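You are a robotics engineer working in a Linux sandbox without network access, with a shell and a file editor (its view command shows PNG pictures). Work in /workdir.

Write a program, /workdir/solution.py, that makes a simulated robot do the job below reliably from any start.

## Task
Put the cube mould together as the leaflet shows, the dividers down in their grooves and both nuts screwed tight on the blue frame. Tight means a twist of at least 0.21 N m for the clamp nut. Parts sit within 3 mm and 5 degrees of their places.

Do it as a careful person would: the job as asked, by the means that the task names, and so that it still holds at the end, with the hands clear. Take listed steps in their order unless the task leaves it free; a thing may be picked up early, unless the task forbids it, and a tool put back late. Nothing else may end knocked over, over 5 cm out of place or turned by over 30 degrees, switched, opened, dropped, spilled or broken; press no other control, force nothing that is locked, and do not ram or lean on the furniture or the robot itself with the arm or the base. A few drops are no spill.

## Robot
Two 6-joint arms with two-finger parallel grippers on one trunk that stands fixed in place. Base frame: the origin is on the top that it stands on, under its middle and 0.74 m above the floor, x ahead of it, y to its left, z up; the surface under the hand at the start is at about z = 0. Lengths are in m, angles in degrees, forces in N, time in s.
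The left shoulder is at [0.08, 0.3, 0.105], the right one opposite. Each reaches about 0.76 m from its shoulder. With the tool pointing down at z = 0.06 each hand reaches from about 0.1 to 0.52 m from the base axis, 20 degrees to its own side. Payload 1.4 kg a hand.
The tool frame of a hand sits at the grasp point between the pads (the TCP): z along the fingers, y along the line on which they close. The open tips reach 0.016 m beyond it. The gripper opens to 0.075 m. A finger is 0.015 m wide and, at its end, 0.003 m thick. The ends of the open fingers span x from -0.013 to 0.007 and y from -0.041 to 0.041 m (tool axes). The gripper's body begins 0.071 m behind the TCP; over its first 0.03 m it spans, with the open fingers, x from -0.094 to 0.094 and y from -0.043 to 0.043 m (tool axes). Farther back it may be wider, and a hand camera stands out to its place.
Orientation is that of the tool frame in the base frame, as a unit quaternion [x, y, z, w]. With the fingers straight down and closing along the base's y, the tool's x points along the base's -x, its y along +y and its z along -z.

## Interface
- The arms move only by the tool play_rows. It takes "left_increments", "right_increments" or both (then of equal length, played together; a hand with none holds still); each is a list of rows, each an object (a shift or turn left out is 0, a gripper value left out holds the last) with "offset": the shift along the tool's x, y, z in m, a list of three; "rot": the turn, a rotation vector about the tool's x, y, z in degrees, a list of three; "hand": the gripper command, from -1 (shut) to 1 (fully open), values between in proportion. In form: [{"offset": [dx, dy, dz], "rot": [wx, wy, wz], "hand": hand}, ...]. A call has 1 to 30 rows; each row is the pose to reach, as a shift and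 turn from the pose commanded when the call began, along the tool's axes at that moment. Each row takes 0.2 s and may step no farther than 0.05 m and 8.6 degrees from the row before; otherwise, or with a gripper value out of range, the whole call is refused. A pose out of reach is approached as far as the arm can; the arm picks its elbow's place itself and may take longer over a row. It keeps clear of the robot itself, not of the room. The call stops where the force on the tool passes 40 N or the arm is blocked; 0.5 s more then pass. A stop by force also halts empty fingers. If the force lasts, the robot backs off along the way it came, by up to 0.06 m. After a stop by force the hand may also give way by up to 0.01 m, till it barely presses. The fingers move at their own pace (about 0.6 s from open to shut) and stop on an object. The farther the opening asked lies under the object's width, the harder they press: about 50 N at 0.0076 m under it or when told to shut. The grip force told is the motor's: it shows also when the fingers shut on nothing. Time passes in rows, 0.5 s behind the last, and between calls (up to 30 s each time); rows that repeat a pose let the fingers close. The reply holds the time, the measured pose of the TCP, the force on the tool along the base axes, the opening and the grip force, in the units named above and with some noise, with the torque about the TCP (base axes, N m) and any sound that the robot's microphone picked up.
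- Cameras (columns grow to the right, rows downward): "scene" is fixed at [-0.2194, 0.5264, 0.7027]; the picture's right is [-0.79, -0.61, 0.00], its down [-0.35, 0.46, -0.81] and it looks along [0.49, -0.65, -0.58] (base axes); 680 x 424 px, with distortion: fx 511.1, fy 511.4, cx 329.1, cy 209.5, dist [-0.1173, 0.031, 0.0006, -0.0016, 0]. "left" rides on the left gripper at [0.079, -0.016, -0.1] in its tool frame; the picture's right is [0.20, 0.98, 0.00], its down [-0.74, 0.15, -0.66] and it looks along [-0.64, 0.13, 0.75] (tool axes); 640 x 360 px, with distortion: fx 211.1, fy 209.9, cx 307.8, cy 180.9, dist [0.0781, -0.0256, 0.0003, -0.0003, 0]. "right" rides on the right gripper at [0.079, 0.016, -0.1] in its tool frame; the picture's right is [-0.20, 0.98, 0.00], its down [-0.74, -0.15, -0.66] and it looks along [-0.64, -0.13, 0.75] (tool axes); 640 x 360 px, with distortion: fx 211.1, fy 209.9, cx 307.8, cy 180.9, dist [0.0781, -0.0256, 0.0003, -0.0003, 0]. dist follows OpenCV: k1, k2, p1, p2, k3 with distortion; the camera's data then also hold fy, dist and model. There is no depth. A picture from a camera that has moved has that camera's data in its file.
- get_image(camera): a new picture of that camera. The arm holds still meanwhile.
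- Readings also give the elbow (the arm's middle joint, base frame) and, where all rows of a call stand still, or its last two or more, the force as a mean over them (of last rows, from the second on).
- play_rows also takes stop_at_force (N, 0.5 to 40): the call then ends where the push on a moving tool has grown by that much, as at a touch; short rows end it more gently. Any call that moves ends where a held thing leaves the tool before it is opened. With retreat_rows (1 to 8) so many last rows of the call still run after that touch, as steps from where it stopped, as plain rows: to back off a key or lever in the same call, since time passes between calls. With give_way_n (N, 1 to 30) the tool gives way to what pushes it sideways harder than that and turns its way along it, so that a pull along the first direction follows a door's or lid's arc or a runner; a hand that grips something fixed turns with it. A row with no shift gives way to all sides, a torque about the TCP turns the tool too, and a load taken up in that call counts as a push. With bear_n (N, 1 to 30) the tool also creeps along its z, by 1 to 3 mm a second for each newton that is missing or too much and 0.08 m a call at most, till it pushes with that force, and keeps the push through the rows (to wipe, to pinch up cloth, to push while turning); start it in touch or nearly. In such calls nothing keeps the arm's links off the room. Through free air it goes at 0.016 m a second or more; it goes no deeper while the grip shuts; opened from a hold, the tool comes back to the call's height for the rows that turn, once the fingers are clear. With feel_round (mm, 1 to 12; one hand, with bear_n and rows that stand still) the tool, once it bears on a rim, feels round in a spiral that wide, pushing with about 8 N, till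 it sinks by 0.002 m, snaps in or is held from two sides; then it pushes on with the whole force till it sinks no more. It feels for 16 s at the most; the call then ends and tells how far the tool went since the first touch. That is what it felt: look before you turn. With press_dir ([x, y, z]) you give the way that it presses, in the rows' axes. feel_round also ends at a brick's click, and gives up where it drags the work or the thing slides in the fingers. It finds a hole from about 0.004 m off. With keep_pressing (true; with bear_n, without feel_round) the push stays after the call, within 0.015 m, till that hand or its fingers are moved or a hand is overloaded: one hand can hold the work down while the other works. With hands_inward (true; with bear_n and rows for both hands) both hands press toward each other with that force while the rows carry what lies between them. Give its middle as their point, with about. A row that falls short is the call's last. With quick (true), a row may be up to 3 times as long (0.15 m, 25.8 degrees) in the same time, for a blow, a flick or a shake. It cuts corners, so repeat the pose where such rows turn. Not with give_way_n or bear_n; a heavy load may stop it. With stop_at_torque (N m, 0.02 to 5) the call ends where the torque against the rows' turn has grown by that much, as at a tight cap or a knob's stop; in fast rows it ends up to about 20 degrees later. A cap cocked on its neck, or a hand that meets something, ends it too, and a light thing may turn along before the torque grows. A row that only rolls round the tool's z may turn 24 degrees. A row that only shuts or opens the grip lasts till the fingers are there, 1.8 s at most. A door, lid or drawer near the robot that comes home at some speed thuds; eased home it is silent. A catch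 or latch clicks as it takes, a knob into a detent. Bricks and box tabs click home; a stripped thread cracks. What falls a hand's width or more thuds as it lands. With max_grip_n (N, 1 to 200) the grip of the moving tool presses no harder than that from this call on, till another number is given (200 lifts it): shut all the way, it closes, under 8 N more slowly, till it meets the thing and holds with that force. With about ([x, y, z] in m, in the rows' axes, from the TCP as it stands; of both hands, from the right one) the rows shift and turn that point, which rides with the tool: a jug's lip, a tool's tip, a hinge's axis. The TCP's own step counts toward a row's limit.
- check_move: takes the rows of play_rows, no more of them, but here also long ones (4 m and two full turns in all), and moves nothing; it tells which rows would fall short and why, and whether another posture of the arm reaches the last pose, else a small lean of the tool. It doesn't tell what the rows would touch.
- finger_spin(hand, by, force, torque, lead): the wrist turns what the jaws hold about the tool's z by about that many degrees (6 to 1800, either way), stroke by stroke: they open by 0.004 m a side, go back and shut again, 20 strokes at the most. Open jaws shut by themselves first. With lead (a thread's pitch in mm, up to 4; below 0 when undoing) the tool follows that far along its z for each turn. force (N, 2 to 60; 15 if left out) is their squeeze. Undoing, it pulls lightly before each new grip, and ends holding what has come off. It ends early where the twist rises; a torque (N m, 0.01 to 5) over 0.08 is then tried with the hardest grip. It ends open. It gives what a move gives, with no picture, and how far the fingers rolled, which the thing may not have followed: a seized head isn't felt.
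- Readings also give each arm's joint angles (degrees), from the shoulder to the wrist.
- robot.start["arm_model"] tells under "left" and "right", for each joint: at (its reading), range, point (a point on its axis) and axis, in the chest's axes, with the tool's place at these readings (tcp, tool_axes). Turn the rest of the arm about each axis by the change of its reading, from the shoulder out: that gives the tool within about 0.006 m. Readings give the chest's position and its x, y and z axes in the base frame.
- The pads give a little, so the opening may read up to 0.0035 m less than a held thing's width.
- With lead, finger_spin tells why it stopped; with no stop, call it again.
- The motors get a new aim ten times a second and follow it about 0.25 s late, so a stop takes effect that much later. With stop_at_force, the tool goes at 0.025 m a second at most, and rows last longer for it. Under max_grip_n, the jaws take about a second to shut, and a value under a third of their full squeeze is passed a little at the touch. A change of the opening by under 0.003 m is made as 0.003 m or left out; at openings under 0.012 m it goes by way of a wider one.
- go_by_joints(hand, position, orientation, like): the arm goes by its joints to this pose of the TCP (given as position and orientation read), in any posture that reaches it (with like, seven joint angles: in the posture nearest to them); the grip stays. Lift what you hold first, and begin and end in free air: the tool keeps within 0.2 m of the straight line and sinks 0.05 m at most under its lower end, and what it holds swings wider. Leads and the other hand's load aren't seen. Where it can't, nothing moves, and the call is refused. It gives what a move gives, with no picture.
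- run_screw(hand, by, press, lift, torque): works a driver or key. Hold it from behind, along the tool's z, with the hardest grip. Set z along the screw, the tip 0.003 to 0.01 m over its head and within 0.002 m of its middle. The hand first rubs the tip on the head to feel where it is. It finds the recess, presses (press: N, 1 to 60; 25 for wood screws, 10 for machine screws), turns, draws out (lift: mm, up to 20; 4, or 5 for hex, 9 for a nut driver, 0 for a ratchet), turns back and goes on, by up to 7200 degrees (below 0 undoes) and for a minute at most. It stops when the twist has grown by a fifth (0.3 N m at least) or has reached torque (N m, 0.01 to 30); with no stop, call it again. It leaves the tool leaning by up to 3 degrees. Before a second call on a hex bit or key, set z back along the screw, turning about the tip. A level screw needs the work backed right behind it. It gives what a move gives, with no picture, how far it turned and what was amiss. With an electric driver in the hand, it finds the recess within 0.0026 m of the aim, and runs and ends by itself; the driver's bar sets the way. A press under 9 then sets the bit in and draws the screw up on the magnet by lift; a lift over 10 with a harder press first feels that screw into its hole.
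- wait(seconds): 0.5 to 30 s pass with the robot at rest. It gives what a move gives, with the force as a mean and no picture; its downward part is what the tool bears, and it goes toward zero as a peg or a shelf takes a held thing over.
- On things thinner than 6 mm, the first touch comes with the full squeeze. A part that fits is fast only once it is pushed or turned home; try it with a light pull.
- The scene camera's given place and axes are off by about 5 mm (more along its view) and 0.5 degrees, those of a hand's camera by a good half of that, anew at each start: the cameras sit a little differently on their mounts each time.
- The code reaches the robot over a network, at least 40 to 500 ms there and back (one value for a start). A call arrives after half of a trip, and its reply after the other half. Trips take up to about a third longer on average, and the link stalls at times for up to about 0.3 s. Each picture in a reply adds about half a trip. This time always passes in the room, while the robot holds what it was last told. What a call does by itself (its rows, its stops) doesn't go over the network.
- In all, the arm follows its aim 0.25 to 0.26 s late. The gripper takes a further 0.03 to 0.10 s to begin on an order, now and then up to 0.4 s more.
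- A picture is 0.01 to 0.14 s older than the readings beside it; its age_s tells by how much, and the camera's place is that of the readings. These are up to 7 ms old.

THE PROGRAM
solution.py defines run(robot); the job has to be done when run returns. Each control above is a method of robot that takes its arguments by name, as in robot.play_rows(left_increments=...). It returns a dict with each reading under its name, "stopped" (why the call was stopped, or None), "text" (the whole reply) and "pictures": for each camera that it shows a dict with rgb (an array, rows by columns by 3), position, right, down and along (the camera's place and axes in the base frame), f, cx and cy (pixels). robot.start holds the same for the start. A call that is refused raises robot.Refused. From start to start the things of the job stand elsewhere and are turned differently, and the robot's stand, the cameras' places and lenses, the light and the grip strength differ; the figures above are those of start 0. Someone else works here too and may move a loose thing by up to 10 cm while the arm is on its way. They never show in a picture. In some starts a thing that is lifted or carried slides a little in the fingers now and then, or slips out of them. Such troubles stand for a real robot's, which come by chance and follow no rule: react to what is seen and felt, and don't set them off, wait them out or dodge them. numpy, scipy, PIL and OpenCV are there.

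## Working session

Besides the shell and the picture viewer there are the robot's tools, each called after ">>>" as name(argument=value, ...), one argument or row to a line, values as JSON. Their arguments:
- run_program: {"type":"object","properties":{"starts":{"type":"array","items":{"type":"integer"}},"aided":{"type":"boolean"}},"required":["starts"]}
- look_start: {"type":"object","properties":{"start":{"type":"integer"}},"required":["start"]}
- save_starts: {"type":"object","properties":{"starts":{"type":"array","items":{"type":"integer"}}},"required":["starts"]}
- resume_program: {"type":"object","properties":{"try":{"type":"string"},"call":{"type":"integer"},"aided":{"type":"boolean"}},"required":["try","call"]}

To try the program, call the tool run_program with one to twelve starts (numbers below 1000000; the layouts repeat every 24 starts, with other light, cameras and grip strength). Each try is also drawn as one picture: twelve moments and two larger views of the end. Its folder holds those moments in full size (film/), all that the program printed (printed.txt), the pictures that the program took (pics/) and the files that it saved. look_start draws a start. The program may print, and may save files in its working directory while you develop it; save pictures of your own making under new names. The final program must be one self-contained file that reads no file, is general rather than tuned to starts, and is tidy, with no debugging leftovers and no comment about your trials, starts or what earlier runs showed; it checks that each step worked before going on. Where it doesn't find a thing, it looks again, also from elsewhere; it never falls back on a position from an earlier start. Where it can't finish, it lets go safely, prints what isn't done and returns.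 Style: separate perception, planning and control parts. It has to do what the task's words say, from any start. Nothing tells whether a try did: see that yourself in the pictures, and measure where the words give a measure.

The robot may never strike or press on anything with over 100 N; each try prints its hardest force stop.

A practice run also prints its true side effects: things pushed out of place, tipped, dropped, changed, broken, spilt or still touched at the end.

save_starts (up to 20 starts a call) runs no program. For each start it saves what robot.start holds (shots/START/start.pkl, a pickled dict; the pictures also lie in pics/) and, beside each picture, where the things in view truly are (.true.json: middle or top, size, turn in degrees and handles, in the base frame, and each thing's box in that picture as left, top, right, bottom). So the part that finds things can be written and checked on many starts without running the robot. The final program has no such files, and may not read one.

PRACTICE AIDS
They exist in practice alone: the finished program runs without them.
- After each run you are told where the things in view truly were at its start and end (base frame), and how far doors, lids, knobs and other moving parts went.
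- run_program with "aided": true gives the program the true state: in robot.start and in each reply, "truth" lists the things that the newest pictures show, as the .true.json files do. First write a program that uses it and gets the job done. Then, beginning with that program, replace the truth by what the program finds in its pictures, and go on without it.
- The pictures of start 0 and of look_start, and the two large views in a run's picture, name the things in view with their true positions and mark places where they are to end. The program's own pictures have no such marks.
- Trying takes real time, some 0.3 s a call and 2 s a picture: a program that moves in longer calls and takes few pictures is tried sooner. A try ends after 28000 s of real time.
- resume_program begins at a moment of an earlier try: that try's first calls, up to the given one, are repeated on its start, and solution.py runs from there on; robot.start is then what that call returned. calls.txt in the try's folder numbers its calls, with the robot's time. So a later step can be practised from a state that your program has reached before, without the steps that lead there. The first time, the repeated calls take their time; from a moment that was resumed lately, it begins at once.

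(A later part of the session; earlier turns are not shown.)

>>> run_program(
  starts=[48,49,50,51,52,53,54,55,56,57,58,59],
)

```text
start 48: the program ran to its end; ended at 723 s after 331 calls; force stops 0; side effects: none; picture: runs/017_start48/film.png
truly, at the start (base frame, m): mould base middle [0.215, -0.244, 0.047], turned -106.0 degrees; grooved wall middle [0.313, 0.184, 0.025], turned 15.0 degrees; grooved wall middle [0.232, 0.069, 0.025], turned -7.0 degrees; mould divider middle [0.281, -0.502, 0.035], turned -126.0 degrees; mould divider middle [0.255, -0.537, 0.035], turned -126.0 degrees; mould divider middle [0.23, -0.573, 0.035], turned -126.0 degrees; mould divider middle [0.204, -0.608, 0.035], turned -126.0 degrees; filling frame middle [0.415, -0.386, 0.006], turned -100.0 degrees; clamp nut middle [0.405, 0.025, 0.008], turned -39.0 degrees; clamp nut middle [0.4, -0.168, 0.008], turned 137.0 degrees; leaflet middle [0.598, -0.259, 0.133], turned -91.0 degrees; divider holder middle [0.242, -0.555, 0.011], turned -126.0 degrees
truly, at the end (base frame, m): mould base middle [0.215, -0.244, 0.047], turned -106.0 degrees; grooved wall middle [0.183, -0.235, 0.037], turned 74.0 degrees; grooved wall middle [0.247, -0.254, 0.037], turned -106.0 degrees; mould divider middle [0.238, -0.164, 0.037], turned -105.0 degrees; mould divider middle [0.207, -0.272, 0.037], turned -106.0 degrees; mould divider middle [0.335, -0.014, 0.025], turned 15.0 degrees; mould divider middle [0.223, -0.218, 0.037], turned -107.0 degrees; filling frame middle [0.415, -0.386, 0.006], turned -100.0 degrees; clamp nut middle [0.405, 0.025, 0.008], turned -39.0 degrees; clamp nut middle [0.4, -0.168, 0.008], turned 137.0 degrees; divider holder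 middle [0.242, -0.555, 0.011], turned -126.0 degrees
[111] Trouble: the wall does not go into its place
[318] Trouble: the right arm was stopped: out of reach
[319] Trouble: no way was found to bring a divider to its place
[320] Trouble: no way was found to bring a divider to its place
[320] Trouble: no way was found to bring a divider to its place
[320] Trouble: no way was found to bring a divider to its place
[320] Trouble: no way was found to bring a divider to its place
[320] Trouble: no way was found to bring a divider to its place
[320] Trouble: no way was found to bring a divider to its place
[320] Giving up: no way was found to bring a divider to its place
solution.py:949: RuntimeWarning: invalid value encountered in divide
  score *= np.maximum(total, 0) / sum(len(probes.points) for probes in part)
[331] Not done: a divider is not in its place; a frame is not in its place; a nut is not in its place; a nut is not in its place

start 49: the program ran to its end; ended at 2124 s after 904 calls; force stops 0; side effects: none; picture: runs/017_start49/film.png
truly, at the start (base frame, m): mould base middle [0.333, -0.265, 0.047], turned 133.0 degrees; grooved wall middle [0.503, 0.125, 0.025], turned -15.0 degrees; grooved wall middle [0.138, 0.014, 0.025], turned -99.0 degrees; mould divider middle [0.178, -0.46, 0.035], turned -67.0 degrees; mould divider middle [0.195, -0.5, 0.035], turned -67.0 degrees; mould divider middle [0.213, -0.541, 0.035], turned -67.0 degrees; mould divider middle [0.23, -0.581, 0.035], turned -67.0 degrees; filling frame middle [0.377, -0.597, 0.006], turned -72.0 degrees; clamp nut middle [0.451, -0.045, 0.008], turned -11.0 degrees; clamp nut middle [0.341, -0.022, 0.008], turned 24.0 degrees; leaflet middle [0.604,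 -0.25, 0.133], turned -90.0 degrees; divider holder middle [0.204, -0.52, 0.011], turned -67.0 degrees
truly, at the end (base frame, m): mould base middle [0.334, -0.265, 0.047], turned 133.0 degrees; grooved wall middle [0.358, -0.242, 0.037], turned -47.0 degrees; grooved wall middle [0.31, -0.287, 0.037], turned 133.0 degrees; mould divider middle [0.391, -0.326, 0.037], turned 134.0 degrees; mould divider middle [0.315, -0.244, 0.037], turned 133.0 degrees; mould divider middle [0.353, -0.285, 0.037], turned 134.0 degrees; filling frame middle [0.333, -0.265, 0.068], turned -47.0 degrees; clamp nut middle [0.416, -0.353, 0.082], turned -165.0 degrees; clamp nut middle [0.252, -0.177, 0.082], turned -63.0 degrees; divider holder middle [0.204, -0.52, 0.011], turned -67.0 degrees
[228] Trouble: the divider does not sit in its place
[277] Trouble: the frame does not sit in its place
[347] Trouble: the frame does not go into its place
[417] Trouble: the frame does not go into its place
[476] Trouble: the frame does not go into its place
[541] Trouble: the frame does not go into its place
[613] Trouble: the nut does not sit in its place
[904] The mould is assembled.

start 50: the program ran to its end; ended at 1160 s after 608 calls; force stops 0; side effects: none; picture: runs/017_start50/film.png
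truly, at the start (base frame, m): mould base middle [0.395, 0.221, 0.047], turned 22.0 degrees; grooved wall middle [0.707, 0.228, 0.025], turned 153.0 degrees; grooved wall middle [0.495, 0.543, 0.025], turned -175.0 degrees; mould divider middle [0.219, 0.097, 0.035], turned -132.0 degrees; mould divider middle [0.19, 0.064, 0.035], turned -132.0 degrees; mould divider middle [0.16, 0.031, 0.035], turned -132.0 degrees; mould divider middle [0.131, -0.001, 0.035], turned -132.0 degrees; filling frame middle [0.202, -0.123, 0.006], turned -135.0 degrees; clamp nut middle [0.33, 0.384, 0.008], turned 43.0 degrees; clamp nut middle [0.586, 0.324, 0.008], turned 46.0 degrees; leaflet middle [0.535, -0.027, 0.133], turned -138.0 degrees; divider holder middle [0.175, 0.048, 0.011], turned -132.0 degrees
truly, at the end (base frame, m): mould base middle [0.395, 0.221, 0.047], turned 22.0 degrees; grooved wall middle [0.383, 0.252, 0.037], turned 22.0 degrees; grooved wall middle [0.408, 0.19, 0.037], turned -158.0 degrees; mould divider middle [0.317, 0.19, 0.037], turned -158.0 degrees; mould divider middle [0.391, 0.477, 0.025], turned -23.0 degrees; mould divider middle [0.421, 0.232, 0.037], turned -158.0 degrees; mould divider middle [0.369, 0.211, 0.037], turned -158.0 degrees; filling frame middle [0.202, -0.123, 0.006], turned -135.0 degrees; clamp nut middle [0.33, 0.384, 0.008], turned 43.0 degrees; clamp nut middle [0.586, 0.324, 0.008], turned 46.0 degrees
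[165] Trouble: the wall does not go into its place
[218] Trouble: the holder is not where it was
[222] Trouble: the holder is not where it was
[226] Trouble: the holder is not where it was
[274] Trouble: the divider does not lie in the hand as it did
[513] Trouble: the divider does not go into its place
[596] Trouble: the divider does not lie in the hand as it did
[597] Trouble: no way was found to bring a divider to its place
[597] Trouble: no way was found to bring a divider to its place
[597] Trouble: no way was found to bring a divider to its place
[597] Trouble: no way was found to bring a divider to its place
[597] Trouble: no way was found to bring a divider to its place
[597] Trouble: no way was found to bring a divider to its place
[597] Trouble: no way was found to bring a divider to its place
[597] Giving up: no way was found to bring a divider to its place
solution.py:949: RuntimeWarning: invalid value encountered in divide
  score *= np.maximum(total, 0) / sum(len(probes.points) for probes in part)
[608] Not done: a divider is not in its place; a frame is not in its place; a nut is not in its place; a nut is not in its place

start 51: the program ran to its end; ended at 987 s after 520 calls; force stops 0; side effects: none; picture: runs/017_start51/film.png
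truly, at the start (base frame, m): mould base middle [0.274, -0.324, 0.047], turned 8.0 degrees; grooved wall middle [0.444, 0.089, 0.025], turned -39.0 degrees; grooved wall middle [0.145, 0.009, 0.025], turned -70.0 degrees; mould divider middle [0.18, -0.465, 0.035], turned -66.0 degrees; mould divider middle [0.197, -0.505, 0.035], turned -66.0 degrees; mould divider middle [0.215, -0.546, 0.035], turned -66.0 degrees; mould divider middle [0.233, -0.586, 0.035], turned -66.0 degrees; filling frame middle [0.528, -0.602, 0.006], turned -39.0 degrees; clamp nut middle [0.38, -0.145, 0.008], turned -175.0 degrees; clamp nut middle [0.386, -0.196, 0.008], turned 111.0 degrees; leaflet middle [0.604, -0.253, 0.133], turned -88.0 degrees; divider holder middle [0.206, -0.525, 0.011], turned -66.0 degrees
truly, at the end (base frame, m): mould base middle [0.267, -0.325, 0.047], turned 31.0 degrees; grooved wall middle [0.249, -0.297, 0.037], turned 31.0 degrees; grooved wall middle [0.285, -0.354, 0.037], turned -149.0 degrees; mould divider middle [0.339, -0.282, 0.037], turned -147.0 degrees; mould divider middle [0.291, -0.311, 0.037], turned 33.0 degrees; mould divider middle [0.213, -0.358, 0.028], turned 121.0 degrees; mould divider middle [0.235, -0.592, 0.035], turned -67.0 degrees; filling frame middle [0.528, -0.602, 0.006], turned -39.0 degrees; clamp nut middle [0.38, -0.145, 0.008], turned -175.0 degrees; clamp nut middle [0.386, -0.196, 0.008], turned 111.0 degrees; divider holder middle [0.21, -0.531, 0.011], turned -67.0 degrees
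[106] Trouble: the wall does not go into its place
[197] Trouble: the holder is not where it was
[274] Trouble: the divider does not sit in its place
[286] Trouble: the right arm was stopped: stopped in row 16 (right hand): the held thing left the tool; the commanded pose is now the measured one
solution.py:949: RuntimeWarning: invalid value encountered in divide
  score *= np.maximum(total, 0) / sum(len(probes.points) for probes in part)
[520] 2071, in g
    r=f(s,*a,**k)
  File "solution.py", line 1662, in search
    patches = patches[~Overview(world, view).shows(patches)]
                       ~~~~~~~~~~~~~~~~~~~~~~~~~~~^^^^^^^^^
  File "solution.py", line 921, in shows
    return near & (self.sample(self.clear, patches).mean(1) > 0.85)
                   ~~~~~~~~~~~^^^^^^^^^^^^^^^^^^^^^
  File "solution.py", line 916, in sample
    return cv2.remap(image, pixels.reshape(cells.shape), None, cv2.INTER_LINEAR)
           ~~~~~~~~~^^^^^^^^^^^^^^^^^^^^^^^^^^^^^^^^^^^^^^^^^^^^^^^^^^^^^^^^^^^^
cv2.error: OpenCV(4.12.0) /io/opencv/modules/imgproc/src/imgwarp.cpp:1703: error: (-215:Assertion failed) !_map1.empty() in function 'remap'

start 52: the program ran to its end; ended at 1579 s after 719 calls; force stops 0; side effects: none; picture: runs/017_start52/film.png
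truly, at the start (base frame, m): mould base middle [0.238, -0.1, 0.047], turned 157.0 degrees; grooved wall middle [0.351, 0.144, 0.025], turned -119.0 degrees; grooved wall middle [0.229, 0.213, 0.025], turned 104.0 degrees; mould divider middle [0.256, -0.283, 0.035], turned -81.0 degrees; mould divider middle [0.263, -0.326, 0.035], turned -81.0 degrees; mould divider middle [0.27, -0.37, 0.035], turned -81.0 degrees; mould divider middle [0.276, -0.413, 0.035], turned -81.0 degrees; filling frame middle [0.42, -0.514, 0.006], turned -176.0 degrees; clamp nut middle [0.52, 0.211, 0.008], turned 15.0 degrees; clamp nut middle [0.091, 0.128, 0.008], turned 178.0 degrees; divider holder middle [0.266, -0.348, 0.011], turned -81.0 degrees; leaflet middle [0.546, -0.078, 0.133], turned -93.0 degrees
truly, at the end (base frame, m): mould base middle [0.238, -0.1, 0.047], turned 157.0 degrees; grooved wall middle [0.251, -0.07, 0.037], turned -23.0 degrees; grooved wall middle [0.225, -0.13, 0.037], turned 157.0 degrees; mould divider middle [0.212, -0.089, 0.037], turned -22.0 degrees; mould divider middle [0.264, -0.111, 0.037], turned -23.0 degrees; mould divider middle [0.315, -0.133, 0.037], turned -23.0 degrees; filling frame middle [0.238, -0.101, 0.068], turned -23.0 degrees; clamp nut middle [0.128, -0.053, 0.082], turned -162.0 degrees; clamp nut middle [0.348, -0.148, 0.082], turned 41.0 degrees; divider holder middle [0.266, -0.348, 0.011], turned -81.0 degrees
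[207] Trouble: the wall does not go into its place
[719] The mould is assembled.

start 53: the program ran to its end; ended at 1225 s after 569 calls; force stops 0; side effects: none; picture: runs/017_start53/film.png
truly, at the start (base frame, m): mould base middle [0.311, -0.266, 0.047], turned 131.0 degrees; grooved wall middle [0.488, 0.106, 0.025], turned 170.0 degrees; grooved wall middle [0.127, 0.086, 0.025], turned 86.0 degrees; mould divider middle [0.196, -0.483, 0.035], turned -124.0 degrees; mould divider middle [0.172, -0.519, 0.035], turned -124.0 degrees; mould divider middle [0.147, -0.556, 0.035], turned -124.0 degrees; mould divider middle [0.123, -0.593, 0.035], turned -124.0 degrees; filling frame middle [0.465, -0.593, 0.006], turned 26.0 degrees; clamp nut middle [0.287, -0.021, 0.008], turned 34.0 degrees; clamp nut middle [0.269, -0.081, 0.008], turned -156.0 degrees; leaflet middle [0.567, -0.242, 0.133], turned -90.0 degrees; divider holder middle [0.16, -0.538, 0.011], turned -124.0 degrees
truly, at the end (base frame, m): mould base middle [0.311, -0.266, 0.047], turned 131.0 degrees; grooved wall middle [0.287, -0.288, 0.037], turned 131.0 degrees; grooved wall middle [0.337, -0.244, 0.037], turned -49.0 degrees; mould divider middle [0.366, -0.33, 0.037], turned -49.0 degrees; mould divider middle [0.329, -0.287, 0.037], turned -49.0 degrees; mould divider middle [0.293, -0.246, 0.037], turned -49.0 degrees; filling frame middle [0.311, -0.266, 0.068], turned -49.0 degrees; clamp nut middle [0.39, -0.357, 0.082], turned -124.0 degrees; clamp nut middle [0.233, -0.175, 0.082], turned -66.0 degrees; divider holder middle [0.159, -0.538, 0.011], turned -124.0 degrees
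[569] The mould is assembled.

start 54: the program ran to its end; ended at 676 s after 322 calls; force stops 0; side effects: none; picture: runs/017_start54/film.png
truly, at the start (base frame, m): mould base middle [0.255, -0.07, 0.047], turned -76.0 degrees; grooved wall middle [0.405, 0.237, 0.025], turned 169.0 degrees; grooved wall middle [0.231, 0.258, 0.025], turned -88.0 degrees; mould divider middle [0.231, -0.303, 0.035], turned -113.0 degrees; mould divider middle [0.213, -0.343, 0.035], turned -113.0 degrees; mould divider middle [0.196, -0.384, 0.035], turned -113.0 degrees; mould divider middle [0.179, -0.424, 0.035], turned -113.0 degrees; filling frame middle [0.504, -0.424, 0.006], turned -143.0 degrees; clamp nut middle [0.156, 0.138, 0.008], turned -92.0 degrees; clamp nut middle [0.387, -0.049, 0.008], turned -168.0 degrees; divider holder middle [0.205, -0.364, 0.011], turned -113.0 degrees; leaflet middle [0.605, -0.058, 0.133], turned -89.0 degrees
truly, at the end (base frame, m): mould base middle [0.255, -0.07, 0.047], turned -76.0 degrees; grooved wall middle [0.223, -0.078, 0.037], turned 104.0 degrees; grooved wall middle [0.287, -0.062, 0.037], turned -75.0 degrees; mould divider middle [0.242, -0.28, 0.015], turned 67.0 degrees; mould divider middle [0.213, -0.343, 0.035], turned -113.0 degrees; mould divider middle [0.196, -0.384, 0.035], turned -113.0 degrees; mould divider middle [0.234, 0.012, 0.037], turned -75.0 degrees; filling frame middle [0.504, -0.424, 0.006], turned -143.0 degrees; clamp nut middle [0.156, 0.138, 0.008], turned -92.0 degrees; clamp nut middle [0.387, -0.049, 0.008], turned -168.0 degrees; divider holder middle [0.205, -0.364, 0.011], turned -113.0 degrees
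[199] Trouble: the right arm was stopped: stopped in row 6 (right hand): the held thing left the tool; the commanded pose is now the measured one
solution.py:949: RuntimeWarning: invalid value encountered in divide
  score *= np.maximum(total, 0) / sum(len(probes.points) for probes in part)
[322] 2071, in g
    r=f(s,*a,**k)
  File "solution.py", line 1662, in search
    patches = patches[~Overview(world, view).shows(patches)]
                       ~~~~~~~~~~~~~~~~~~~~~~~~~~~^^^^^^^^^
  File "solution.py", line 921, in shows
    return near & (self.sample(self.clear, patches).mean(1) > 0.85)
                   ~~~~~~~~~~~^^^^^^^^^^^^^^^^^^^^^
  File "solution.py", line 916, in sample
    return cv2.remap(image, pixels.reshape(cells.shape), None, cv2.INTER_LINEAR)
           ~~~~~~~~~^^^^^^^^^^^^^^^^^^^^^^^^^^^^^^^^^^^^^^^^^^^^^^^^^^^^^^^^^^^^
cv2.error: OpenCV(4.12.0) /io/opencv/modules/imgproc/src/imgwarp.cpp:1703: error: (-215:Assertion failed) !_map1.empty() in function 'remap'

start 55: the program ran to its end; ended at 860 s after 383 calls; force stops 1, the hardest at 42 N; side effects: cm divider3 is still touched; picture: runs/017_start55/film.png
truly, at the start (base frame, m): mould base middle [0.304, -0.065, 0.047], turned -95.0 degrees; grooved wall middle [0.232, 0.256, 0.025], turned 85.0 degrees; grooved wall middle [0.44, 0.267, 0.025], turned -4.0 degrees; mould divider middle [0.232, -0.255, 0.035], turned -103.0 degrees; mould divider middle [0.222, -0.298, 0.035], turned -103.0 degrees; mould divider middle [0.212, -0.341, 0.035], turned -103.0 degrees; mould divider middle [0.202, -0.384, 0.035], turned -103.0 degrees; filling frame middle [0.374, -0.45, 0.006], turned -92.0 degrees; clamp nut middle [0.409, -0.094, 0.008], turned 112.0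 degrees; clamp nut middle [0.091, 0.116, 0.008], turned 162.0 degrees; divider holder middle [0.217, -0.32, 0.011], turned -103.0 degrees; leaflet middle [0.601, -0.037, 0.133], turned -93.0 degrees
truly, at the end (base frame, m): mould base middle [0.304, -0.065, 0.047], turned -95.0 degrees; grooved wall middle [0.271, -0.063, 0.037], turned 85.0 degrees; grooved wall middle [0.336, -0.069, 0.037], turned -95.0 degrees; mould divider middle [0.311, 0.018, 0.037], turned -95.0 degrees; mould divider middle [0.306, -0.038, 0.037], turned -96.0 degrees; mould divider middle [0.218, -0.37, 0.035], turned -115.0 degrees; mould divider middle [0.111, -0.487, 0.139], turned -164.0 degrees; filling frame middle [0.374, -0.45, 0.006], turned -92.0 degrees; clamp nut middle [0.409, -0.094, 0.008], turned 112.0 degrees; clamp nut middle [0.091, 0.116, 0.008], turned 162.0 degrees; divider holder middle [0.229, -0.347, 0.011], turned -115.0 degrees
[142] Trouble: the holder is not where it was
[146] Trouble: the holder is not where it was
[150] Trouble: the holder is not where it was
[297] Trouble: the divider does not go into its place
[375] Trouble: the mould base is not where it was
[375] Trouble: no way was found to bring a divider to its place
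[375] Trouble: no way was found to bring a divider to its place
[375] Trouble: no way was found to bring a divider to its place
[375] Trouble: no way was found to bring a divider to its place
[375] Trouble: no way was found to bring a divider to its place
[375] Trouble: no way was found to bring a divider to its place
[375] Giving up: no way was found to bring a divider to its place
[383] Not done: a divider is not in its place; a divider is not in its place; a frame is not in its place; a nut is not in its place; a nut is not in its place

start 56: the program ran to its end; ended at 1374 s after 619 calls; force stops 0; side effects: none; picture: runs/017_start56/film.png
truly, at the start (base frame, m): mould base middle [0.242, 0.115, 0.047], turned 160.0 degrees; grooved wall middle [0.449, 0.169, 0.025], turned 97.0 degrees; grooved wall middle [0.253, 0.383, 0.025], turned 4.0 degrees; mould divider middle [0.26, -0.171, 0.035], turned -90.0 degrees; mould divider middle [0.261, -0.215, 0.035], turned -90.0 degrees; mould divider middle [0.261, -0.259, 0.035], turned -90.0 degrees; mould divider middle [0.261, -0.303, 0.035], turned -90.0 degrees; filling frame middle [0.456, -0.366, 0.006], turned 138.0 degrees; clamp nut middle [0.506, 0.409, 0.008], turned 156.0 degrees; clamp nut middle [0.361, 0.312, 0.008], turned 3.0 degrees; divider holder middle [0.261, -0.237, 0.011], turned -90.0 degrees; leaflet middle [0.601, 0.147, 0.133], turned -88.0 degrees
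truly, at the end (base frame, m): mould base middle [0.242, 0.115, 0.047], turned 160.0 degrees; grooved wall middle [0.23, 0.084, 0.037], turned 160.0 degrees; grooved wall middle [0.254, 0.146, 0.037], turned -20.0 degrees; mould divider middle [0.321, 0.085, 0.037], turned -21.0 degrees; mould divider middle [0.268, 0.105, 0.037], turned -21.0 degrees; mould divider middle [0.215, 0.124, 0.037], turned -21.0 degrees; filling frame middle [0.243, 0.115, 0.068], turned 159.0 degrees; clamp nut middle [0.355, 0.073, 0.082], turned 55.0 degrees; clamp nut middle [0.13, 0.156, 0.082], turned -99.0 degrees; divider holder middle [0.261, -0.238, 0.011], turned -90.0 degrees
[255] Trouble: the frame is not where it was
[619] The mould is assembled.

start 57: the program ran to its end; ended at 1399 s after 615 calls; force stops 0; side effects: none; picture: runs/017_start57/film.png
truly, at the start (base frame, m): mould base middle [0.239, -0.02, 0.047], turned 83.0 degrees; grooved wall middle [0.369, 0.382, 0.025], turned 113.0 degrees; grooved wall middle [0.109, 0.064, 0.025], turned 95.0 degrees; mould divider middle [0.256, -0.301, 0.035], turned -73.0 degrees; mould divider middle [0.268, -0.343, 0.035], turned -73.0 degrees; filling frame middle [0.458, -0.369, 0.006], turned -71.0 degrees; clamp nut middle [0.233, 0.213, 0.008], turned -41.0 degrees; clamp nut middle [0.403, 0.089, 0.008], turned -95.0 degrees; divider holder middle [0.249, -0.279, 0.011], turned -73.0 degrees; leaflet middle [0.559, 0.001, 0.133], turned -90.0 degrees
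truly, at the end (base frame, m): mould base middle [0.239, -0.02, 0.047], turned 83.0 degrees; grooved wall middle [0.272, -0.024, 0.037], turned -97.0 degrees; grooved wall middle [0.206, -0.016, 0.037], turned 83.0 degrees; mould divider middle [0.25, 0.064, 0.037], turned -97.0 degrees; mould divider middle [0.242, 0.008, 0.037], turned -97.0 degrees; mould divider middle [0.236, -0.048, 0.037], turned -97.0 degrees; filling frame middle [0.239, -0.02, 0.068], turned 83.0 degrees; clamp nut middle [0.254, 0.099, 0.082], turned 142.0 degrees; divider holder middle [0.249, -0.28, 0.011], turned -73.0 degrees
[615] The mould is assembled.

start 58: the program ran to its end; ended at 245 s after 127 calls; force stops 0; side effects: none; picture: runs/017_start58/film.png
truly, at the start (base frame, m): mould base middle [0.295, -0.058, 0.047], turned 72.0 degrees; grooved wall middle [0.42, 0.206, 0.025], turned 89.0 degrees; grooved wall middle [0.217, 0.229, 0.025], turned -106.0 degrees; mould divider middle [0.264, -0.302, 0.035], turned -95.0 degrees; mould divider middle [0.26, -0.346, 0.035], turned -95.0 degrees; mould divider middle [0.257, -0.39, 0.035], turned -95.0 degrees; mould divider middle [0.253, -0.433, 0.035], turned -95.0 degrees; filling frame middle [0.468, -0.38, 0.006], turned -3.0 degrees; clamp nut middle [0.309, 0.149, 0.008], turned 120.0 degrees; clamp nut middle [0.546, 0.235, 0.008], turned 31.0 degrees; divider holder middle [0.259, -0.368, 0.011], turned -95.0 degrees; leaflet middle [0.572, -0.098, 0.133], turned -92.0 degrees
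truly, at the end (base frame, m): mould base middle [0.295, -0.058, 0.047], turned 72.0 degrees; grooved wall middle [0.264, -0.049, 0.037], turned 73.0 degrees; grooved wall middle [0.327, -0.069, 0.037], turned -108.0 degrees; mould divider middle [0.264, -0.302, 0.035], turned -95.0 degrees; mould divider middle [0.26, -0.346, 0.035], turned -95.0 degrees; mould divider middle [0.257, -0.39, 0.035], turned -95.0 degrees; mould divider middle [0.253, -0.433, 0.035], turned -95.0 degrees; filling frame middle [0.468, -0.38, 0.006], turned -3.0 degrees; clamp nut middle [0.546, 0.235, 0.008], turned 31.0 degrees; divider holder middle [0.259, -0.368, 0.011], turned -95.0 degrees
[96] Trouble: the holder is not where it was
[100] Trouble: the holder is not where it was
[104] Trouble: the holder is not where it was
[108] Trouble: the holder is not where it was
[112] Trouble: the holder is not where it was
[116] Trouble: the holder is not where it was
[120] Trouble: the holder is not where it was
[124] Trouble: the holder is not where it was
[126] Giving up: the holder is not where it was
[127] Not done: a divider is not in its place; a divider is not in its place; a divider is not in its place; a divider is not in its place; a frame is not in its place; a nut is not in its place; a nut is not in its place

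start 59: the program ran to its end; ended at 579 s after 311 calls; force stops 0; side effects: none; picture: runs/017_start59/film.png
truly, at the start (base frame, m): mould base middle [0.296, -0.095, 0.047], turned 101.0 degrees; grooved wall middle [0.454, 0.23, 0.025], turned -162.0 degrees; grooved wall middle [0.223, 0.252, 0.025], turned -88.0 degrees; mould divider middle [0.153, -0.394, 0.035], turned -59.0 degrees; mould divider middle [0.176, -0.432, 0.035], turned -59.0 degrees; mould divider middle [0.198, -0.47, 0.035], turned -59.0 degrees; mould divider middle [0.22, -0.508, 0.035], turned -59.0 degrees; filling frame middle [0.388, -0.564, 0.006], turned -90.0 degrees; clamp nut middle [0.137, 0.01, 0.008], turned -24.0 degrees; clamp nut middle [0.103, -0.091, 0.008], turned -133.0 degrees; divider holder middle [0.187, -0.451, 0.011], turned -59.0 degrees; leaflet middle [0.547, -0.057, 0.133], turned -98.0 degrees
truly, at the end (base frame, m): mould base middle [0.297, -0.095, 0.047], turned 101.0 degrees; grooved wall middle [0.264, -0.102, 0.037], turned 101.0 degrees; grooved wall middle [0.329, -0.088, 0.037], turned -79.0 degrees; mould divider middle [0.17, -0.251, 0.025], turned 11.0 degrees; mould divider middle [0.176, -0.432, 0.035], turned -59.0 degrees; mould divider middle [0.313, -0.178, 0.037], turned -79.0 degrees; mould divider middle [0.303, -0.123, 0.037], turned -79.0 degrees; filling frame middle [0.388, -0.564, 0.006], turned -90.0 degrees; clamp nut middle [0.137, 0.01, 0.008], turned -24.0 degrees; clamp nut middle [0.103, -0.091, 0.008], turned -133.0 degrees; divider holder middle [0.187, -0.451, 0.011], turned -59.0 degrees
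[91] Trouble: the holder is not where it was
[224] Trouble: the divider does not go into its place
[299] Trouble: the divider does not go into its place
[300] Trouble: no way was found to bring a divider to its place
[300] Trouble: no way was found to bring a divider to its place
[300] Trouble: no way was found to bring a divider to its place
[300] Trouble: no way was found to bring a divider to its place
[300] Trouble: no way was found to bring a divider to its place
[300] Trouble: no way was found to bring a divider to its place
[300] Giving up: no way was found to bring a divider to its place
solution.py:949: RuntimeWarning: invalid value encountered in divide
  score *= np.maximum(total, 0) / sum(len(probes.points) for probes in part)
[311] Not done: a divider is not in its place; a divider is not in its place; a frame is not in its place; a nut is not in its place; a nut is not in its place
```

```bash
cd /workdir && ls runs/017_start48 runs/017_start48/film | head -40; du -sh runs/017_start48; cp solution.py /tmp/sol017.py; cut -c1-200 runs/017_start48/log.txt | head -150
```

```text
runs/017_start48:
calls.txt
film
film.png
log.txt
pics
printed.txt
solution.py
tape.pkl

runs/017_start48/film:
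00_0s.png
01_28s.png
02_77s.png
03_94s.png
04_125s.png
05_165s.png
06_234s.png
07_298s.png
08_370s.png
09_458s.png
10_631s.png
11_723s.png
79M	runs/017_start48
[0]   spot scene leaflet (0.619,-0.242,-0.000,-91)  
[4] search ['leaflet', 'base']
[9]   spot scene base (0.228,-0.234,-0.000,74)  
[9]   spot scene frame (0.431,-0.375,0.000,80)  
[9]   spot scene holder (0.258,-0.540,-0.000,55)  
[9]   spot scene nut (0.410,-0.152,-0.000,5)  
[9]   search ['wall', 'wall', 'nut']
[11]   check_base base:177/177 
[13]   check_base base:182/182 
[15]   check_base base:147/147 
[17]   check_base base:142/142 
[17]   calibrate ('left', array([0.5, 0.3, 1. , 2. , 1.7, 4.1]))
[21]   check_base base:177/181 
[23]   check_base base:123/126 
[25]   check_base base:123/132 
[25]   spot right leaflet (0.603,-0.255,-0.000,-91)  [ 1.4  1.7 -0.   0.  -0.   0.2]
[27]   check_base base:110/113 
[27]   spot right nut (0.402,-0.166,-0.000,9)  [ 0.7 -0.4 -0.   0.   0.   4. ]
[27]   calibrate ('right', array([ 0.3,  0.4, -0.7, -0.2, -1.3, -0.7]))
[27] search ['wall', 'wall', 'nut']
[33]   spot right wall (0.319,0.199,-0.000,17)  
[33]   spot right wall (0.233,0.076,-0.000,-7)  
[35]   spot right nut (0.409,0.031,0.000,-10)  
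[35]   spot right nut (0.409,0.031,0.000,-28)  [ -0.4  -0.3   0.   -0.    0.  -17.7]
[35]   search []
[37]   spot right holder (0.241,-0.555,-0.000,-126)  [ -4.2   3.    0.    0.   -0.  179.4]
[39]   spot right frame (0.417,-0.384,0.000,80)  [3.3 2.2 0.  0.  0.  0.3]
[42]   spot left wall (0.228,0.072,-0.000,-7)  [-4.6 -5.6  0.1 -0.   0.  -0.7]
[44]   spot left wall (0.305,0.187,0.000,16)  [-13.6  -5.1   0.   -0.    0.   -0.7]
[44] take_up wall right lean 0 at [ 3. -0. 37.] cost 0.0 -> base (0.000,-0.033,0.012,180)
[48]   spot right wall (0.232,0.075,-0.000,-7)  [ 4.3  3.6 -0.   0.   0.   0.7]
[53]   take_up gap 0.0159 sag [ 2.01  3.19 11.07] F [-0.7  0.6 -3.6] M [ 0.   -0.03 -0.03]
[55]   check_base wall:74/83 base:54/54 [ 2.   0.1 -1.9  0.1  0.5  0.1]
[59]   check_base wall:77/82 base:53/53 [ 2.   0.1 -2.   0.1  0.5  0.1]
[61]   work_in True depth [5.93 3.8 ] miss [-1.9  0.7  0.6  0.1  0.6  0.2] F [ 0.7  1.  -1.2]
[62]   check_base wall:75/80 base:51/51 [ 2.   0.1 -2.6  0.1 -0.3 -0.1]
[63]   press_down miss [-3.3  0.2  1.6  0.2  1.1  0.6] F [0.5 0.8 7.8]
[66]   work_in False depth [ 2.31 -1.31] miss [-2.3  0.9 11.9  0.5  1.   0.2] F [-1.7  3.1  9.2]
[69]   check_base wall:79/82 base:54/54 [ 2.   0.1 -2.2  0.1 -0.2 -0.2]
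[73]   check_base wall:80/80 base:53/53 [ 2.   0.  -2.4  0.1 -0.4 -0.2]
[75]   work_in True depth [6.95 7.04] miss [-1.3  0.5 -1.5  0.  -0.   0.2] F [ 0.7 -0.1 -4.4]
[76]   check_base wall:80/80 base:52/52 [ 2.1  0.  -2.7  0.2 -0.6 -0.2]
[77]   press_down miss [-2.6  1.5  1.3  0.5  0.6  0.4] F [-2.  -0.1  6.9]
[80]   work_in False depth [ 2.22 -0.98] miss [-2.2  1.9 11.4  0.9  0.8  0.2] F [0.6 2.7 9. ]
[83]   check_base wall:75/78 base:54/54 [ 2.1 -0.  -2.6  0.2 -1.1 -0.2]
[86]   check_base wall:76/79 base:52/52 [ 2.  -0.  -2.5  0.2 -1.1 -0.2]
[88]   work_in True depth [7.5  5.78] miss [-1.5  0.4 -1.1 -0.1  0.4  0.2] F [-0.2  0.1 -3. ]
[89]   check_base wall:75/78 base:52/52 [ 2.4  0.1 -2.9  0.2 -2.4 -0.2]
[90]   press_down miss [-2.8  1.1  1.5  0.3  1.3  0.4] F [-3.1 -0.8  7.2]
[93]   work_in False depth [ 2.42 -1.59] miss [-2.2  1.5 12.1  1.   1.1  0.1] F [0.1 1.4 9.4]
[96]   check_base wall:77/78 base:53/53 [ 2.3 -0.  -2.6  0.2 -2.8 -0.3]
[99]   check_base wall:76/78 base:53/53 [ 2.3  0.  -2.7  0.2 -2.9 -0.3]
[103]   work_in True depth [8.81 8.33] miss [-1.7  0.  -3.1 -0.4  0.1  0.3] F [-0.3  0.4 -5. ]
[104]   check_base wall:75/79 base:52/52 [ 2.4  0.1 -2.4  0.2 -2.4 -0.3]
[105]   press_down miss [-2.4  1.6  1.7  0.4  0.1  0.6] F [3.2 3.2 6. ]
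[108]   work_in False depth [ 1.3  -0.36] miss [-1.8  1.7 11.1  0.9  0.4  0.3] F [1.3 2.9 8.3]
[111]   check_base wall:75/76 base:53/53 [ 2.4  0.  -2.7  0.2 -3.5 -0.3]
[111] PRINT Trouble: the wall does not go into its place
[114]   check_base wall:73/78 base:54/54 [ 2.4 -0.  -2.3  0.2 -3.  -0.3]
[118]   check_base wall:71/79 base:53/53 [ 2.4 -0.  -1.8  0.3 -2.5 -0.2]
[120]   work_in True depth [4.82 3.99] miss [-1.7  0.7  1.1  0.2  0.2  0.2] F [-0.3  0.5 -2.8]
[121]   check_base wall:76/78 base:52/52 [ 2.4 -0.1 -2.3  0.3 -3.1 -0.2]
[122]   press_down miss [-2.6  1.6  1.2  0.5  1.   0.3] F [-1.3  0.8  7.2]
[125]   work_in False depth [ 2.86 -1.44] miss [-2.3  1.9 12.5  1.4  1.1  0.1] F [-0.3  3.   8.6]
[128]   check_base wall:74/78 base:54/54 [ 2.4 -0.1 -2.2  0.3 -3.  -0.2]
[132]   check_base wall:73/76 base:52/52 [ 2.4 -0.1 -2.3  0.3 -3.2 -0.2]
[134]   work_in True depth [7.95 7.6 ] miss [-1.6  0.7 -2.3 -0.   0.1  0.5] F [ 1.7  0.8 -4.6]
[135]   check_base wall:70/75 base:52/52 [ 2.7  0.  -2.4  0.3 -4.2 -0.2]
[136]   press_down miss [-2.6  1.4  1.8  0.5  1.1  0.5] F [0.5 1.2 6.9]
[139]   work_in False depth [ 1.35 -0.88] miss [-1.7  2.2 12.   1.   0.6  0.2] F [0.5 3.8 8.9]
[142]   check_base wall:73/75 base:52/52 [ 2.7  0.  -2.5  0.3 -5.1 -0.2]
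[145]   check_base wall:70/75 base:53/53 [ 2.6 -0.  -1.8  0.2 -4.3 -0.2]
[147]   work_in True depth [6.66 5.6 ] miss [-1.3  0.7 -0.6  0.1  0.3  0.3] F [ 0.7  1.  -3.5]
[148]   check_base wall:70/73 base:52/52 [ 2.8  0.  -2.8  0.3 -5.2 -0.2]
[149]   press_down miss [-3.3  1.3  1.6  0.5  1.1  0.6] F [-0.5 -0.8  5.8]
[152]   work_in False depth [ 1.9  -1.18] miss [-2.4  1.8 13.2  1.1  0.8  0.3] F [1.  2.9 9.8]
[155]   check_base wall:73/74 base:53/53 [ 2.7  0.  -2.8  0.3 -6.2 -0.3]
[158]   check_base wall:73/74 base:53/53 [ 2.7 -0.  -2.6  0.3 -6.1 -0.3]
[162]   work_in True depth [8.56 7.85] miss [-2.1  0.8 -2.7 -0.1  0.2  0.4] F [ 1.4 -0.6 -3.1]
[163]   check_base wall:73/74 base:52/52 [ 2.9 -0.  -2.4  0.3 -5.4 -0.2]
[164]   press_down miss [-1.9  1.9  1.5  0.6 -0.   0.4] F [1.3 1.6 7.2]
[168]   check_base wall:137/150 base:105/105 wall:137/150 [ 0.4  0.1 -0.8 -0.2 -0.1 -0. ]
[168]   check_base base:105/105 wall:137/148 
[168]   put_in wall [-0.1 -0.2 -0.1  0.1 -0.  -0.1]
[168] take_up wall left lean 0 at [-3.  0. 37.] cost 0.0 -> table (0.242,0.027,0.000,0)
[171]   spot left wall (0.305,0.189,-0.000,15)  [ 0.   1.6 -0.  -0.  -0.  -0.4]
[176]   take_up gap 0.0159 sag [-0.04 -0.45  6.62] F [ 0.4  0.3 -3.9] M [-0.03 -0.04  0.05]
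[178]   check_base wall:81/84 base:46/46 wall:8/11 [-1.3 -0.1 -0.7 -0.2 -2.5  0.3]
[181]   press_down miss [ 1.8 -0.5 -0.2 -0.3 -0.8 -0.2] F [ 1.  -0.7  3.5]
[185]   spot left wall (0.240,0.028,-0.000,0)  [-3.3  1.6 -0.  -0.  -0.   0.3]
[185] take_up wall right lean 0 at [-3.  0. 37.] cost 0.0 -> base (0.000,0.033,0.012,0)
[188]   spot right wall (0.242,0.025,-0.000,0)  [ 1.9 -2.4 -0.   0.  -0.   0.1]
[193]   take_up gap 0.0159 sag [-0.96  1.43  9.21] F [-0.1 -0.6 -4.8] M [0.01 0.04 0.01]
[195]   check_base wall:80/88 base:32/34 wall:150/150 [-2.9  0.1 -1.2  0.1 -0.5 -0.1]
[199]   check_base wall:78/86 base:32/32 wall:144/144 [-2.9  0.2 -1.1  0.1 -0.4 -0.1]
[201]   work_in True depth [4.37 3.91] miss [ 0.2 -0.1  1.4  0.2  0.1  0.1] F [ 0.4 -0.7 -4.1]
[202]   check_base wall:83/89 base:29/29 wall:141/141 [-2.9  0.1 -1.3  0.2 -0.6 -0. ]
[203]   press_down miss [ 1.  -1.2 -0.3 -0.3 -0.5  0.1] F [-1.1  0.5  4.7]
[207]   check_base wall:136/148 base:32/32 wall:136/148 wall:135/135 [ 0.4  0.1 -0.4  0.4 -0.4  0. ]
[207]   check_base base:32/32 wall:134/148 wall:135/135 
[207]   put_in wall [ 0.1 -0.1 -0.1  0.1 -0.1 -0. ]
[207] take_up divider right lean 6 at [-0.   -2.98 47.69] cost 0.2 -> base (0.028,0.000,0.012,0)
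[209]   spot right holder (0.244,-0.556,-0.000,-126)  [-0.9  1.4 -0.   0.  -0.   0.1]
[214]   take_up gap 0.0057 sag [-0.22 -0.59  4.34] F [-0.1 -0.8 -1.1] M [-0.02  0.02 -0.02]
[216]   check_base divider:37/52 base:88/94 wall:230/242 wall:198/204 [-0.1  0.  -0.7  0.  -0.3  0.1]
[220]   check_base divider:32/52 base:79/84 wall:222/232 wall:189/199 [-0.2  0.  -0.8  0.1 -0.5  0.1]
[222]   work_in True depth [4.14] miss [ 0.2  1.   0.8  0.3 -0.   0.1] F [ 0.   0.1 -0.8]
[224]   work_in True depth [ 7.14 11.86] miss [-0.   2.6 -1.1  0.8  0.1 -0.1] F [-2.   0.1 -3.8]
[226]   check_base divider:25/35 base:90/100 wall:219/228 wall:174/181 [-0.   0.1 -0.3  0.1  1.2  0.3]
[227]   press_down miss [-0.7  0.6 -0.2  0.1  0.5 -0.1] F [ 1.1 -0.2  4. ]
[231]   check_base divider:21/24 base:90/99 wall:222/228 wall:177/182 divider:21/24 [-0.1  0.   0.4 -1.4 -0.9 -0.7]
[231]   check_base base:89/99 wall:223/229 wall:177/182 divider:22/23 
[231]   put_in divider [ 1.1 -0.   0.   0.1  0.1 -1.1]
[231] take_up divider right lean 6 at [-0.   -2.98 47.69] cost 0.2 -> base (0.084,0.000,0.012,0)
[233]   spot right holder (0.244,-0.557,-0.000,-126)  [ 0.1  1.   0.  -0.   0.  -0. ]
[238]   take_up gap 0.0057 sag [ 0.11 -0.57  4.09] F [-0.1 -0.4 -2. ] M [-0.04  0.    0.03]
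[240]   check_base divider:48/55 base:102/107 wall:233/235 wall:190/192 divider:22/22 [ 0.6  0.  -0.4 -0.  -1.1  0.5]
[244]   check_base divider:48/54 base:96/101 wall:228/233 wall:195/199 divider:16/20 [ 1.1 -0.  -0.9  0.1 -0.6  1.1]
[246]   work_in True depth [4.35] miss [-0.4 -0.3  0.8  0.   0.2 -0.2] F [-0.1  0.5 -0.2]
[248]   work_in True depth [ 5.89 10.43] miss [-0.3  1.   0.3  0.6  0.6 -0.2] F [-0.2 -0.9 -0.7]
[250]   check_base divider:26/35 base:103/117 wall:223/229 wall:175/177 divider:21/22 [ 1.1  0.1 -0.9  0.  -2.2  1.1]
[251]   press_down miss [-0.6  0.8  2.1  0.6  0.2 -0.1] F [0.  1.9 6.1]
[254]   work_in False depth [-0.51  0.21] miss [-1.2  1.1 10.7  0.7  0.9 -0. ] F [-0.6 -0.8  7.2]
[257]   check_base divider:48/54 base:113/117 wall:230/233 wall:193/195 divider:19/22 [ 1.2  0.  -0.8  0.3 -0.2  1.4]
[260]   check_base divider:43/54 base:119/123 wall:228/236 wall:191/195 divider:21/23 [ 1.6  0.  -0.6  0.3 -0.5  1.5]
[262]   work_in True depth [2.59] miss [ 0.3 -0.7  2.3  0.1  0.   0.1] F [-1.  0. -1.]
[264]   work_in True depth [10.08  5.15] miss [-0.5 -2.4  0.7 -0.9  0.1  0.3] F [3.2 0.7 0.6]
[266]   check_base divider:28/37 base:106/118 wall:222/229 wall:176/178 divider:17/23 [ 1.4 -0.  -1.3  0.6 -1.6  1.7]
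[267]   press_down miss [ 0.3  0.2  1.7  0.2 -0.  -0.2] F [-0.4  1.1  6.2]
[271]   check_base divider:18/23 base:107/117 wall:225/231 wall:181/182 divider:18/23 divider:18/22 [-0.1  0.   0.5 -0.5 -0.7 -0.3]
[271]   check_base base:107/117 wall:223/230 wall:181/182 divider:18/23 divider:19/22 
[271]   put_in divider [ 0.7  0.1  0.  -0.   0.1 -0.4]
[271] take_up divider right lean 6 at [-0.   -2.98 47.69] cost 0.2 -> base (-0.028,0.000,0.012,0)
[273]   spot right holder (0.245,-0.558,-0.000,-126)  [-0.2  1.   0.  -0.   0.  -0. ]
[278]   take_up gap 0.0057 sag [0.3  0.01 4.42] F [ 0.4  0.2 -2. ] M [-0.01 -0.01  0.01]
[280]   check_base divider:38/52 base:75/81 wall:202/209 wall:170/173 divider:19/23 divider:17/24 [ 0.  -0.1  0.6  0.3 -0.5  0.1]
[284]   check_base divider:32/52 base:59/63 wall:204/206 wall:171/175 divider:19/23 divider:15/23 [-0.1 -0.2  0.7  0.3 -0.5  0.1]
[287]   work_in True depth [4.52] miss [-0.5  1.3  0.2  0.1  0.2  0.2] F [ 1.5 -2.2 -1.8]
[289]   work_in True depth [ 5.44 10.44] miss [ 0.1  3.5  0.3  1.  -0.1  0.3] F [-0.5  0.  -1.7]
[291]   check_base divider:23/34 base:72/84 wall:198/207 wall:152/155 divider:20/23 divider:19/23 [-0.  -0.1  0.3  0.4  0.2  0.4]
[292]   press_down miss [ 0.   2.1 -1.   0.4  0.1  0.2] F [ 0.6 -0.6  4.2]
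[296]   check_base divider:23/23 base:71/81 wall:198/202 wall:153/156 divider:19/23 divider:23/23 divider:19/23 [-0.1  0.   0.5 -1.  -0.8 -0.5]
[296]   check_base base:71/81 wall:199/202 wall:153/156 divider:19/23 divider:21/23 divider:19/23 
[296]   put_in divider [ 1.  -0.2  0.   0.1  0.1 -0.9]
[296] take_up divider right lean 0 at [-0. -3. 48.] cost 2.1 -> base (-0.084,0.000,0.012,0)
[298]   spot right holder (0.244,-0.555,-0.000,-126)  [-0.8 -2.5 -0.   0.  -0.  -0. ]
[305]   take_up gap 0.0057 sag [-0.76  0.7   4.9 ] F [-0.3  0.3 -2.6] M [0.03 0.01 0.04]
[307]   check_base divider:38/46 base:70/72 wall:188/190 wall:171/171 divider:19/23 divider:23/23 divider:20/24 [-1.3  0.   0.4  0.  -1.2  0.1]
[311]   check_base divider:26/49 base:15/16 wall:180/181 wall:170/170 divider:20/23 divider:18/23 divider:19/23 [-0.3  0.1  0.5  0.   2.4  0.3]
[313]   work_in True depth [5.1] miss [-0.  -0.8  0.1  0.1 -0.2 -0. ] F [0.6 0.  0.3]
```

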